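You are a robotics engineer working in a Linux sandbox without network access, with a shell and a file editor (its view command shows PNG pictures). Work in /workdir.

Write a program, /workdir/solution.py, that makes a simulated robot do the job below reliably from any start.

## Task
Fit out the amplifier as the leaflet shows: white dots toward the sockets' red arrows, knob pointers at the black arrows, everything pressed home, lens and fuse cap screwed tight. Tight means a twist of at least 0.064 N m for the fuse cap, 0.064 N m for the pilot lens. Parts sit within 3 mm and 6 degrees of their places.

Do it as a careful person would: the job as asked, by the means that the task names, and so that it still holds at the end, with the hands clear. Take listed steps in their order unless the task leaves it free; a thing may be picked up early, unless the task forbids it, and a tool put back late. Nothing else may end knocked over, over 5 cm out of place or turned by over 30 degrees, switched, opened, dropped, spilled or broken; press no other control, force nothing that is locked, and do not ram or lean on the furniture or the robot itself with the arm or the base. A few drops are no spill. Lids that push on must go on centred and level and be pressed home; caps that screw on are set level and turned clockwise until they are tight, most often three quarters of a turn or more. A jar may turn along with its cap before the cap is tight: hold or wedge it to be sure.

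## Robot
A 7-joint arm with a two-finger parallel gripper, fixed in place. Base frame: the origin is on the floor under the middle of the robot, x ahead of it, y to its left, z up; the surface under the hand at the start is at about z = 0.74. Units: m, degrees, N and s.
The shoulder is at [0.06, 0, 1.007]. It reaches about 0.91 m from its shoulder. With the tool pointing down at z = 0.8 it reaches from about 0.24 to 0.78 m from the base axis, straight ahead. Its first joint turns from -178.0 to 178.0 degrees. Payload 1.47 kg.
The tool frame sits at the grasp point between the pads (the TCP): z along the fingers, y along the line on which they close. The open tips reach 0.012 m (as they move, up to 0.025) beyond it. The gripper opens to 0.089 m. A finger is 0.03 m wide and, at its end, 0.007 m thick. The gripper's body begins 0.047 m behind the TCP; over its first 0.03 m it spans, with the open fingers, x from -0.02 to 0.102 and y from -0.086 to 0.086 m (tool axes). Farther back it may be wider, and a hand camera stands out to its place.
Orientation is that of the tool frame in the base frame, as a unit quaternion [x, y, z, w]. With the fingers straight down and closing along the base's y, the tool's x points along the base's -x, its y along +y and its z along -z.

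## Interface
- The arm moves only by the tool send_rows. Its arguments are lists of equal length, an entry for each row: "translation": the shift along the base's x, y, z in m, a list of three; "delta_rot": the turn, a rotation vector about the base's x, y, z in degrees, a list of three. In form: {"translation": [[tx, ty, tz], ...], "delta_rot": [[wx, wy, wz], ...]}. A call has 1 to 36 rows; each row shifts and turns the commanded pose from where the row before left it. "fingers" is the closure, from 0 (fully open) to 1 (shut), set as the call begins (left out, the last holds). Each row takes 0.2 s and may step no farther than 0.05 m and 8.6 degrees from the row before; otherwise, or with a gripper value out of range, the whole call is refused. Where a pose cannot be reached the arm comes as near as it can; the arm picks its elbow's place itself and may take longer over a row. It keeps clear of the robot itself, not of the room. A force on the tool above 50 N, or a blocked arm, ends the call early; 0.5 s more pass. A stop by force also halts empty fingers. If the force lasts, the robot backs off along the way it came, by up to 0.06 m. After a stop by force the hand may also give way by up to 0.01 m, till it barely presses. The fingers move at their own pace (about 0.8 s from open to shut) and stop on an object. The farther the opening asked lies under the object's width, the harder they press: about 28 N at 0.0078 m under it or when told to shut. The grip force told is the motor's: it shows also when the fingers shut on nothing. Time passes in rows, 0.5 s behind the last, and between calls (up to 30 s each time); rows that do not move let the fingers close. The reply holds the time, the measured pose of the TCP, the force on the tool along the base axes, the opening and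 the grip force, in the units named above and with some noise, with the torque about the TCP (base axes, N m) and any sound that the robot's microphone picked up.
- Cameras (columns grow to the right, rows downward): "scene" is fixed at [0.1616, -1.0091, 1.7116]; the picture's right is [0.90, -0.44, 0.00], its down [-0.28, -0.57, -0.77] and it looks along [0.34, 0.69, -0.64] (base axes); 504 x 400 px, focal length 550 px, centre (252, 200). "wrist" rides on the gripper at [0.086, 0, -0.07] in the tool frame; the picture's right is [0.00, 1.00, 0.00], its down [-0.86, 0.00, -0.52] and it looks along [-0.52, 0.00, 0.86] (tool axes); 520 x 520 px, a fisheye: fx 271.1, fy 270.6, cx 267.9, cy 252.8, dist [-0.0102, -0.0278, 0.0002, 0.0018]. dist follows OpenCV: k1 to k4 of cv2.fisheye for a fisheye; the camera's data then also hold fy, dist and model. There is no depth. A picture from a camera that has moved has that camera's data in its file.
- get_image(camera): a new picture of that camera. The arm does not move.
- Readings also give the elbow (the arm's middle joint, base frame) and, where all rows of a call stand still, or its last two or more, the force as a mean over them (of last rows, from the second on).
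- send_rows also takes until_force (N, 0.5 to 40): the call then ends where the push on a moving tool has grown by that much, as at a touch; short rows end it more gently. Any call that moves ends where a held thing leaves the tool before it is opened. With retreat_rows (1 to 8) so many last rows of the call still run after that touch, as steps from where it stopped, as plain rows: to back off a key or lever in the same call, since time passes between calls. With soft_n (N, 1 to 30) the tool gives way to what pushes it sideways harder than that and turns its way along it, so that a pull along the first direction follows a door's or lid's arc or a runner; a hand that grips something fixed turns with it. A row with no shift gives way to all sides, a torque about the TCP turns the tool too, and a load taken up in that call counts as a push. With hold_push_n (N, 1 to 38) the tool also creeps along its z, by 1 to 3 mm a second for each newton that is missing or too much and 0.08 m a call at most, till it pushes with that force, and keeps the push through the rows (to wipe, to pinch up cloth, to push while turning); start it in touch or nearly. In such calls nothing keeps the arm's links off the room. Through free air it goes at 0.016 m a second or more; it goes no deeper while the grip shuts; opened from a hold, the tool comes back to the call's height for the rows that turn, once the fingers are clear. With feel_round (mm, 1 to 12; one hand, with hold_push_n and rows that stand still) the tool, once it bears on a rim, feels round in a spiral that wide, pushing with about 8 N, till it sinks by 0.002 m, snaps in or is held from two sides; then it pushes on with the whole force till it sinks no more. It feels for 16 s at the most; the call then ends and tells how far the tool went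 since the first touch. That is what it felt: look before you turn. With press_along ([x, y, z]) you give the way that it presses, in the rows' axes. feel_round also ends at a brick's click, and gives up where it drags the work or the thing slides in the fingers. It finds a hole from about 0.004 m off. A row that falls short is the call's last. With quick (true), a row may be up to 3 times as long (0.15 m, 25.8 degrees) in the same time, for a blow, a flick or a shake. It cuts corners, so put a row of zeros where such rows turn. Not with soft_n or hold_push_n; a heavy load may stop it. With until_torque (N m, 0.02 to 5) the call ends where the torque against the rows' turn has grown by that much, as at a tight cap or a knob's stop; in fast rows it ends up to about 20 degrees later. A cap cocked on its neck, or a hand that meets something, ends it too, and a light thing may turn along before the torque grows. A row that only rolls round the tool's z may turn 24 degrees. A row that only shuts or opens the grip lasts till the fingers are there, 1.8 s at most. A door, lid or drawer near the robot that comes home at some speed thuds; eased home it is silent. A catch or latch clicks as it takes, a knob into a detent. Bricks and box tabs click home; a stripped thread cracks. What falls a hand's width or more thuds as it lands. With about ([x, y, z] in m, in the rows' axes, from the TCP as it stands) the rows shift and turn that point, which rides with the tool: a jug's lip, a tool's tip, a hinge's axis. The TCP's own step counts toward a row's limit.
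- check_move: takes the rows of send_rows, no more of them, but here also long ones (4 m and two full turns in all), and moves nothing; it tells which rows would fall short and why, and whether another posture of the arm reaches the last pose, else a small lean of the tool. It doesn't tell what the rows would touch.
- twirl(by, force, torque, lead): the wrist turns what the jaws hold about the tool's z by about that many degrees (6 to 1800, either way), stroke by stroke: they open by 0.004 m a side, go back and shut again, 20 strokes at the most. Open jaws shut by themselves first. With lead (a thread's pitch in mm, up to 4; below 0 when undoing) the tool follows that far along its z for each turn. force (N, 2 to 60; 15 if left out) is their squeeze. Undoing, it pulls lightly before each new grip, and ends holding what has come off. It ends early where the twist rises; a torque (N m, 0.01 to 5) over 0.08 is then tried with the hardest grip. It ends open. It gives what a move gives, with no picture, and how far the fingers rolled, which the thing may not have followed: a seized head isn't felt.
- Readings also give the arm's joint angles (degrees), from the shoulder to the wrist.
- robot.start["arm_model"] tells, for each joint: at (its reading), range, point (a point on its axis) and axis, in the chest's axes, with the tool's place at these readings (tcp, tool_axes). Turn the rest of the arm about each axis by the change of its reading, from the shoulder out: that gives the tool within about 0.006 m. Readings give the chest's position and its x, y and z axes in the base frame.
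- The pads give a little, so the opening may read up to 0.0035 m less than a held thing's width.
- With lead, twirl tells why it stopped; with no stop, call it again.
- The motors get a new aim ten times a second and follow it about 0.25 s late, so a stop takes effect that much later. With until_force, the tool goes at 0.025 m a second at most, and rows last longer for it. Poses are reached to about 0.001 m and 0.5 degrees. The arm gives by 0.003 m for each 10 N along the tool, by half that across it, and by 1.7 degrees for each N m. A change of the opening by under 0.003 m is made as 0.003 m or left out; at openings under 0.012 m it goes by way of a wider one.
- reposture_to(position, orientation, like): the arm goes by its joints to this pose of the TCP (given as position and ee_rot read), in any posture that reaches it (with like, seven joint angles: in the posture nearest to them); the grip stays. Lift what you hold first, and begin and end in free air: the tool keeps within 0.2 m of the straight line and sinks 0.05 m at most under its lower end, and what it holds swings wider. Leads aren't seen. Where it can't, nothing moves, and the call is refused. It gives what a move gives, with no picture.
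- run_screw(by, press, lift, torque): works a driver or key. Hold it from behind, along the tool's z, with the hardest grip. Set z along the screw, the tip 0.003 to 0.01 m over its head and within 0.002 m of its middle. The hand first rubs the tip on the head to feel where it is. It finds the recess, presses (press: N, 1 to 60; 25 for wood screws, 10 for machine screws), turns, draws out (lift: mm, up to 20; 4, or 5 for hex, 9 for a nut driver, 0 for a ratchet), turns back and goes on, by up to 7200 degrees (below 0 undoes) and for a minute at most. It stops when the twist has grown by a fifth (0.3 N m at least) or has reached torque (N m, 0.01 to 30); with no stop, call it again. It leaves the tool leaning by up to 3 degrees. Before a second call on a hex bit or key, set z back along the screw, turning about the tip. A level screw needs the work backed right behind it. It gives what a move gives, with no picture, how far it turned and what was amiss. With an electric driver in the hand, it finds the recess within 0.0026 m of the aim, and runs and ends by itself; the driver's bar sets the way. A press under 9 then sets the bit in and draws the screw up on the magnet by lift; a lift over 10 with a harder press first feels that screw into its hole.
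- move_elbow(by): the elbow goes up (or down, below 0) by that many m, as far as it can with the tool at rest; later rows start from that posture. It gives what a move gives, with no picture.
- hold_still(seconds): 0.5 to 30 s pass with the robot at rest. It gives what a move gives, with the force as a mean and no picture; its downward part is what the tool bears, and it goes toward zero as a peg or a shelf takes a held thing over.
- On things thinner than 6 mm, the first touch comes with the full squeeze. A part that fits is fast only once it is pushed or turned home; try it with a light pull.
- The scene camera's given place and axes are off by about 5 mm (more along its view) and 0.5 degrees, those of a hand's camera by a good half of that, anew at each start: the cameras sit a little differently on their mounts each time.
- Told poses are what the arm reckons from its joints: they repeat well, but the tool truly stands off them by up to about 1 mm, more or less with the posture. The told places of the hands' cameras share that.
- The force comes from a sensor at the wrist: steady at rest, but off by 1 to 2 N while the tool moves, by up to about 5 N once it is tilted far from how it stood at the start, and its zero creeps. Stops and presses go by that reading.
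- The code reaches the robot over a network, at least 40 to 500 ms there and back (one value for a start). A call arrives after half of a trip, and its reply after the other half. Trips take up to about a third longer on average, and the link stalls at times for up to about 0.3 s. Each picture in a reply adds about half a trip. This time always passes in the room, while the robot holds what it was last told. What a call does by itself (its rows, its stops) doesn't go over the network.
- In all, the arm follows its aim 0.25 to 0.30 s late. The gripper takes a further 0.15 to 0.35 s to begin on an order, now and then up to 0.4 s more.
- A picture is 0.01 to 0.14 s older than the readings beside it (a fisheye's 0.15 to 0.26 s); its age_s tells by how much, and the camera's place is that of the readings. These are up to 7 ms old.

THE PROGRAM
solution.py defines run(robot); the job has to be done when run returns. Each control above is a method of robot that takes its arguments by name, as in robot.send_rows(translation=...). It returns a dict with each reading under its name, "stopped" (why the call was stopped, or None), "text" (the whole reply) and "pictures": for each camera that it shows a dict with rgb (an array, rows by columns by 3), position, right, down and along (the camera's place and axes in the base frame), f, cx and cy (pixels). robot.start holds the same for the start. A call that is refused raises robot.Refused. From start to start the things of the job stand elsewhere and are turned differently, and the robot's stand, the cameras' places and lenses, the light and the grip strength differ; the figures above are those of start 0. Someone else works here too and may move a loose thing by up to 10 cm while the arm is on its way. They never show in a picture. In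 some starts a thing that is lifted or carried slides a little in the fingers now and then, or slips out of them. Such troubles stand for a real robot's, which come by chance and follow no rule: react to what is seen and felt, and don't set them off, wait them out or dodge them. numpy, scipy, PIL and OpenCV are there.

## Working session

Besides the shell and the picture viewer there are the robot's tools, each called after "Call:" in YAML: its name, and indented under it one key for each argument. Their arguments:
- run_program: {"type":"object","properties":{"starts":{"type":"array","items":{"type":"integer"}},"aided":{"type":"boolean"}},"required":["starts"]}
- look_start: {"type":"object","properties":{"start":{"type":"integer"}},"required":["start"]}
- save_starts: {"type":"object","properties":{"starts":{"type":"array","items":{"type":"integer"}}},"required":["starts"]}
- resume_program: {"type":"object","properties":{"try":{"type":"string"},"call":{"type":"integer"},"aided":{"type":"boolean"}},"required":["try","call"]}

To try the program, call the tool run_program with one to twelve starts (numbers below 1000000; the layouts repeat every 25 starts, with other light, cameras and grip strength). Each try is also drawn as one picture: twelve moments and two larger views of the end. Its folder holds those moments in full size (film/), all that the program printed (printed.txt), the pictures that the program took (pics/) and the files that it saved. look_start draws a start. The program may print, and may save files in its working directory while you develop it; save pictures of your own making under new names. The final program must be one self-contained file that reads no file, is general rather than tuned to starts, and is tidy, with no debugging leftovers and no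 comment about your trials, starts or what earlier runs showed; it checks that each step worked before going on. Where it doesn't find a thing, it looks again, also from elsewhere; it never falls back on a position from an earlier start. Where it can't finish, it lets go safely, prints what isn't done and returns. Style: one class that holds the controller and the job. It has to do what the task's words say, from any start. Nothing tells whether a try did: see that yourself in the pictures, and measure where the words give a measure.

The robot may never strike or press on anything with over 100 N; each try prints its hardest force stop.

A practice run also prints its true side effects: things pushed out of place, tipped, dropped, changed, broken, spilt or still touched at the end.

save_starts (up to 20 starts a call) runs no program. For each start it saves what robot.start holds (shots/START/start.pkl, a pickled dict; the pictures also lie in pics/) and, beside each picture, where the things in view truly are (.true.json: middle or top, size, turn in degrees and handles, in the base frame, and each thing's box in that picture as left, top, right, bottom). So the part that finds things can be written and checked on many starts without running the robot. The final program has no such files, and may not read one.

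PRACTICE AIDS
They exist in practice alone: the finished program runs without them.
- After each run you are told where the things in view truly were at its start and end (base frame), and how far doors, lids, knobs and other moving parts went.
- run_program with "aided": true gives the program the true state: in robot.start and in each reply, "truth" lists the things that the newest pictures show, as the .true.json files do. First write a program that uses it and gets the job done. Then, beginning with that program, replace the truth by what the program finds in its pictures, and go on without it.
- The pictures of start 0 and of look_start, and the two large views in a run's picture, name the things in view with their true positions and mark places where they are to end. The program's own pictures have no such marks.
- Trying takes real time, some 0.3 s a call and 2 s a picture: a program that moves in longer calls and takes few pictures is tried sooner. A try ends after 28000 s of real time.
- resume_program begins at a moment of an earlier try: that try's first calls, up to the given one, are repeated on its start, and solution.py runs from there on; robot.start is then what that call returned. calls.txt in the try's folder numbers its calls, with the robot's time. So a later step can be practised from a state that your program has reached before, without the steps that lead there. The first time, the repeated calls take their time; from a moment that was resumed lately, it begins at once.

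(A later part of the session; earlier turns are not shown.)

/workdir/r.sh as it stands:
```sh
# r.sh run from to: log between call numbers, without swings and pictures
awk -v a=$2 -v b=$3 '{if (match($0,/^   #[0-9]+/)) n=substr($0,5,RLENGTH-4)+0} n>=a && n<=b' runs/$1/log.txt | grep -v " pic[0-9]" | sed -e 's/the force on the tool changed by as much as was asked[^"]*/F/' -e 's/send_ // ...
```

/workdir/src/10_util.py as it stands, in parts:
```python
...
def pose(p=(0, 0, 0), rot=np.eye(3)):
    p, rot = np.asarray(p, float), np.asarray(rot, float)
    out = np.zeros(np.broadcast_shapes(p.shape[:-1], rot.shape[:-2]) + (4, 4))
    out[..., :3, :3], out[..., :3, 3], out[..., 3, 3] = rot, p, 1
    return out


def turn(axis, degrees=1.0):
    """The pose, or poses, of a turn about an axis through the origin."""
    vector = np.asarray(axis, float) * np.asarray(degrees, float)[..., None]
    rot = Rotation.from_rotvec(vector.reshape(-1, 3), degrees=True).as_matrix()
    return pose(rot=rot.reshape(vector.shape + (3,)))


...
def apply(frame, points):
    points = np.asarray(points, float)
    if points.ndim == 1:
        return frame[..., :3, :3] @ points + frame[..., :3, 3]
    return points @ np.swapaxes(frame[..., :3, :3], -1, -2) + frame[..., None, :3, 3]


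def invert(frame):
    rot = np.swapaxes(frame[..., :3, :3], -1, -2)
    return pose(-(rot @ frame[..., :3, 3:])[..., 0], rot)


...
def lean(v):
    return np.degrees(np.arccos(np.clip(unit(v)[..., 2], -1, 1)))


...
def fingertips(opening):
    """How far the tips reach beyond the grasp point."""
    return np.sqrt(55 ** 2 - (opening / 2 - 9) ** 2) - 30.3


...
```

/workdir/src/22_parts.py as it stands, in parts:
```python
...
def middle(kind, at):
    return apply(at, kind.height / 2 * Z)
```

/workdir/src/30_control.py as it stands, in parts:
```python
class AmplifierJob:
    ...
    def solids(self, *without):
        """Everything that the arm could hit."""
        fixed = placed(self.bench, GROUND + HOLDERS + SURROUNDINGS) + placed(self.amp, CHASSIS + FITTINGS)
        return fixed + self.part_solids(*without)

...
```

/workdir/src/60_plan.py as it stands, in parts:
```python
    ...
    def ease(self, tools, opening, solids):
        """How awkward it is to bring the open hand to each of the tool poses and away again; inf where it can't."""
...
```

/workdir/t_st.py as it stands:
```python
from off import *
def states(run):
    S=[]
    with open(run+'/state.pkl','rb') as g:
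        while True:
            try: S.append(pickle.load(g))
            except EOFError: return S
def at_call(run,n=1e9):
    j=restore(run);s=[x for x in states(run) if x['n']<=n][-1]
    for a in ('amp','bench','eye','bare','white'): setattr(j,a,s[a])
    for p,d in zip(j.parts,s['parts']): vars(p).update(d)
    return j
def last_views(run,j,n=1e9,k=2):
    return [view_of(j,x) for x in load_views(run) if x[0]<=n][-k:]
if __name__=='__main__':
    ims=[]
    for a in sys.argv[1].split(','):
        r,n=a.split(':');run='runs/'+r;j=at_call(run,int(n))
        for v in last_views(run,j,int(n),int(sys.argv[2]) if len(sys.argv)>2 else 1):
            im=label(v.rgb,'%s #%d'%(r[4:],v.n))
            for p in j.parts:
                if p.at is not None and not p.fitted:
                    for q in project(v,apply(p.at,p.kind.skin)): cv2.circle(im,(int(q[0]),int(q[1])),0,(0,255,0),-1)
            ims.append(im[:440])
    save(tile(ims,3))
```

```bash
cd /workdir && sh r.sh 023_start5 269 274 XX; sh r.sh 023_start5 350 420 | grep -v "^ #.*w32.[0-9]/2[0-9] $" | cut -c1-130 | head -30; ls runs/023_start5/film; cat > t_rich.py <<'E'
from t_st import *
def rich(kind):
    out=[]
    prof=lambda z0,z1: max([h[0] for a,h in kind.solids if a[2,3]-h[1]<z1 and a[2,3]+h[1]>z0])
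    for z in np.arange(-4,kind.height+5,6.):
        for pitch in range(30,151,15):
            for flip in (0,180):
                for depth in (2,4,8):
                    w=2*prof(z-15,z+15)
                    out.append((z,pitch,flip,depth,w))
    return np.array(out)
for a in sys.argv[1].split(','):
    r,n,name=a.split(':');j=at_call('runs/'+r,int(n))
    for p in j.parts:
      if p.kind.name.startswith(name) and not p.fitted and p.at is not None:
        k=p.kind;R=rich(k);solids=j.solids(p);rolls=turn(Z,np.arange(0,360,7.5));print('==',a,apply(invert(j.amp),middle(k,p.at)).round())
        for margin in (8,4):
            res=[]
            for w in np.unique(R[:,4]):
                S=R[R[:,4]==w];H=pose(np.outer(S[:,0],Z))@turn(Y,180+S[:,1])@turn(Z,S[:,2])@pose(np.outer(S[:,3]-fingertips(w),Z))
                T=(p.at@rolls)[:,None]@H;c=j.ease(T,w+margin,solids)
                for i,h in zip(*np.nonzero(np.isfinite(c))): res.append((c[i,h],*S[h],lean(-T[i,h,:3,2])))
            res=np.array(res).reshape(-1,7)
            for d in (2,4,8):
                q=res[res[:,4]==d]
                if len(q): print(' margin',margin,'depth',d,'n',len(q),'z',sorted(set(q[:,1].astype(int).tolist())),'best',q[q[:,0].argmin()].round(1).tolist())
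E
time python3 t_rich.py 023_start0:115:rect,023_start1:213:capa,023_start2:361:prea,023_start3:129:rect,023_start5:849:power,023_start11:403:power
```

```text
 #269 t520 K[ 59.4 224.7 851.5] F[ 0.5 1. -0.8] w32.8/22 u15 
 #270 t521 swing K[ 76. 232. 958.] q[21 22 -1 93 1 55 83] dq0 
 #271 t525 swing K[ 69. 32. 958.] q[ -2 17 4 98 -1 60 -73] dq4 
 #272 t526 swing K[ 63. 33. 910.] q[ 1 22 1 98 0 60 -73] dq1 
 #273 t528 K[ 62.4 32.8 909.9] F[0.5 0.6 0.8] w32.3/22 u5 S2
< lower above 42.0 
 #354 t655 K[ 63.3 37.3 901. ] F[ 0.7 0.4 -0.7] w32.3/22 u4 S6
 #360 t663 K[ 62.8 37.4 900.9] F[ 0.8 0.5 -0.5] w32.3/22 u4 S2
 #367 t675 K[ 63.5 38.4 901.6] F[0.7 0.4 0. ] w32.3/23 u4 S8
 #374 t686 K[ 63.2 38.2 903.1] F[ 0.8 0.5 -0.9] w32.3/22 u4 S2
! seat the capacitor didn't go into its place
! push_on the capacitor didn't go into its place
> recover call 380
 #382 t701 K[ 62.2 37.6 973.1] F[ 0.8 0.8 -1.1] w32.3/22 u25 
 #385 t707 K[ 60.2 224.6 849.1] F[0.7 0.7 0. ] w32.3/22 u5 S3
< lower above 37.7 
 #386 t710 K[ 60.5 223.3 849.1] F[ 1.1 0.8 -0.2] w32.3/22 u4 S8
 #387 t712 K[ 59.5 225. 851.8] F[ 1.3 -0.1 -0.4] w32.3/23 u4 S6
 #388 t714 K[ 58.2 224.3 849.2] F[ 1.1 0.7 -0.3] w32.3/23 u4 S9
 #389 t716 K[ 60.8 225.7 849.2] F[ 0.8 0.8 -0.2] w32.3/22 u4 S8
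 #390 t719 K[ 61.1 221.4 848.6] F[ 0.7 0.8 -0.3] w32.3/22 u4 S8
 #391 t721 K[ 59.2 226.9 851.6] F[ 1. 0.9 -1.2] w32.3/22 u4 S6
 #392 t723 K[ 58.9 222.8 849.1] F[ 0.7 0.8 -0.2] w32.3/22 u4 S9
 #393 t726 K[ 59.8 227. 849.1] F[ 0.5 0.6 -0.7] w32.3/22 u4 S7
 #394 t728 K[ 62. 223.3 849.1] F[ 0.7 0.7 -0.1] w32.3/22 u4 S8
 #395 t730 K[ 58.1 225.7 849.2] F[0.8 0.9 0. ] w32.3/22 u4 S8
 #396 t734 K[ 61.7 219.9 840.7] F[ 0.8 0.7 -0.2] w32.3/22 u4 S13
 #397 t736 K[ 57.8 229.6 840.9] F[1. 0.3 0.1] w32.3/23 u4 S8
 #398 t739 K[ 63. 217.3 841.1] F[ 0.6 1.1 -0.3] w32.3/22 u4 S8
 #399 t742 K[ 56.5 231.8 841. ] F[ 1. 0.3 -0.2] w32.3/22 u4 S8
! seat the capacitor didn't go into its place
 #400 t743 K[ 56.5 231.7 841. ] F[ 0.4 0.4 -0.2] w32.3/22 u4 S2
 #401 t745 K[ 56.9 231.1 841. ] F[ 0.7 0.8 -0.7] w40.5/0 g 
 #402 t746 K[ 56.5 231.1 891.1] F[ 0.7 0.7 -0.5] w40.5/0 
 #403 t748 K[ 56.8 230.9 921.3] F[ 0.8 0.8 -0.6] w40.5/0 u15 
< check_chassis [565.6 -18.9 0.4] 0.02 
00_0s.png
01_51s.png
02_103s.png
03_165s.png
04_259s.png
05_362s.png
06_563s.png
07_734s.png
08_903s.png
09_1114s.png
10_1304s.png
11_1553s.png
== 023_start0:115:rect [133.  81. 766.]
 margin 8 depth 2 n 34 z [44, 50, 56, 62, 68, 74, 80] best [0.3, 68.0, 90.0, 180.0, 2.0, 37.0, 7.8]
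 margin 8 depth 4 n 30 z [44, 50, 56, 62, 68, 74, 80] best [0.3, 74.0, 90.0, 180.0, 4.0, 37.0, 7.8]
 margin 8 depth 8 n 16 z [68, 74, 80] best [0.9, 80.0, 75.0, 180.0, 8.0, 37.0, 17.0]
 margin 4 depth 2 n 40 z [38, 44, 50, 56, 62, 68, 74, 80] best [0.3, 68.0, 90.0, 180.0, 2.0, 37.0, 7.8]
 margin 4 depth 4 n 32 z [44, 50, 56, 62, 68, 74, 80] best [0.3, 68.0, 90.0, 180.0, 4.0, 37.0, 7.8]
 margin 4 depth 8 n 20 z [62, 68, 74, 80] best [0.7, 74.0, 75.0, 180.0, 8.0, 37.0, 17.0]
== 023_start1:213:capa [229. 217. 756.]
 margin 8 depth 2 n 20 z [-4, 2, 8, 14] best [0.6, 2.0, 90.0, 180.0, 2.0, 30.6, 22.5]
 margin 8 depth 4 n 10 z [-4, 2, 8] best [0.8, -4.0, 90.0, 180.0, 4.0, 20.0, 22.5]
 margin 8 depth 8 n 2 z [-4] best [2.7, -4.0, 90.0, 180.0, 8.0, 20.0, 22.5]
 margin 4 depth 2 n 24 z [-4, 2, 8, 14] best [0.6, 2.0, 90.0, 180.0, 2.0, 30.6, 22.5]
 margin 4 depth 4 n 15 z [-4, 2, 8, 14] best [0.8, -4.0, 90.0, 180.0, 4.0, 20.0, 22.5]
 margin 4 depth 8 n 2 z [-4] best [2.2, -4.0, 90.0, 180.0, 8.0, 20.0, 22.5]
== 023_start2:361:prea [ 77. 195. 763.]
 margin 8 depth 2 n 33 z [-4, 2, 8] best [0.5, 2.0, 90.0, 180.0, 2.0, 30.6, 8.0]
 margin 8 depth 4 n 30 z [-4, 2, 8] best [0.5, 2.0, 90.0, 180.0, 4.0, 30.6, 8.0]
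 margin 8 depth 8 n 15 z [-4, 2, 8] best [0.5, 2.0, 90.0, 180.0, 8.0, 30.6, 8.0]
 margin 4 depth 2 n 40 z [-4, 2, 8] best [0.5, 2.0, 90.0, 180.0, 2.0, 30.6, 8.0]
 margin 4 depth 4 n 36 z [-4, 2, 8] best [0.5, 2.0, 90.0, 180.0, 4.0, 30.6, 8.0]
 margin 4 depth 8 n 20 z [-4, 2, 8] best [0.5, 2.0, 90.0, 180.0, 8.0, 30.6, 8.0]
== 023_start3:129:rect [ 208. -186.  758.]
== 023_start5:849:power [ -14. -192.  763.]
 margin 8 depth 2 n 13 z [8, 14, 20] best [1.7, 14.0, 105.0, 0.0, 2.0, 30.6, 15.9]
 margin 8 depth 4 n 4 z [8, 14] best [2.6, 8.0, 105.0, 0.0, 4.0, 30.6, 15.9]
 margin 4 depth 2 n 10 z [-4, 8, 14] best [1.7, -4.0, 75.0, 0.0, 2.0, 20.0, 33.7]
 margin 4 depth 4 n 2 z [8] best [3.3, 8.0, 105.0, 0.0, 4.0, 30.6, 15.9]
== 023_start11:403:power [ -26. -191.  763.]
 margin 8 depth 2 n 193 z [56, 62, 68, 74, 80, 86, 92] best [0.3, 92.0, 90.0, 180.0, 2.0, 29.6, 7.5]
 margin 8 depth 4 n 127 z [62, 68, 74, 80, 86, 92] best [0.3, 92.0, 90.0, 180.0, 4.0, 29.6, 7.5]
 margin 8 depth 8 n 50 z [68, 74, 80, 86, 92] best [0.3, 92.0, 90.0, 180.0, 8.0, 29.6, 7.5]
 margin 4 depth 2 n 219 z [56, 62, 68, 74, 80, 86, 92] best [0.3, 92.0, 90.0, 180.0, 2.0, 29.6, 7.5]
 margin 4 depth 4 n 172 z [56, 62, 68, 74, 80, 86, 92] best [0.3, 92.0, 90.0, 180.0, 4.0, 29.6, 7.5]
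 margin 4 depth 8 n 51 z [68, 74, 80, 86, 92] best [0.3, 92.0, 90.0, 180.0, 8.0, 29.6, 7.5]
== 023_start11:403:power [  76. -179.  763.]
real	0m9.972s
user	0m15.409s
sys	0m0.601s
```

```bash
cd /workdir && ls && wc -l src/*.py
```

```text
__pycache__
ba1.py
build.sh
ed.py
exp
k.sh
kin_test.py
l.sh
ll.sh
meas.py
off.py
pics
r.sh
runs
s.sh
shots
solution.py
src
start0
t_cal.py
t_col.py
t_crop.py
t_dbg.py
t_det.py
t_dim.py
t_dot.py
t_end.py
t_end2.py
t_gmm.py
t_h.py
t_hand.py
t_hand2.py
t_hist.py
t_ik.py
t_k.py
t_kit.py
t_knob.py
t_knob2.py
t_lamp.py
t_lay.py
t_none.py
t_plan.py
t_rich.py
t_ring.py
t_roll.py
t_scr.py
t_sh.py
t_show.py
t_st.py
t_sur.py
t_true.py
t_v.py
t_x.py
tmp
tools_sheet.py
    22 src/00_head.py
   246 src/10_util.py
    31 src/20_kit.py
   138 src/22_parts.py
    66 src/24_holds.py
   159 src/30_control.py
   167 src/40_camera.py
   284 src/50_see.py
   127 src/55_marks.py
   146 src/60_plan.py
   195 src/70_skills.py
   204 src/80_job.py
     4 src/90_run.py
    90 src/base0.py
   104 src/dev.py
    47 src/vt.py
  2030 total
```

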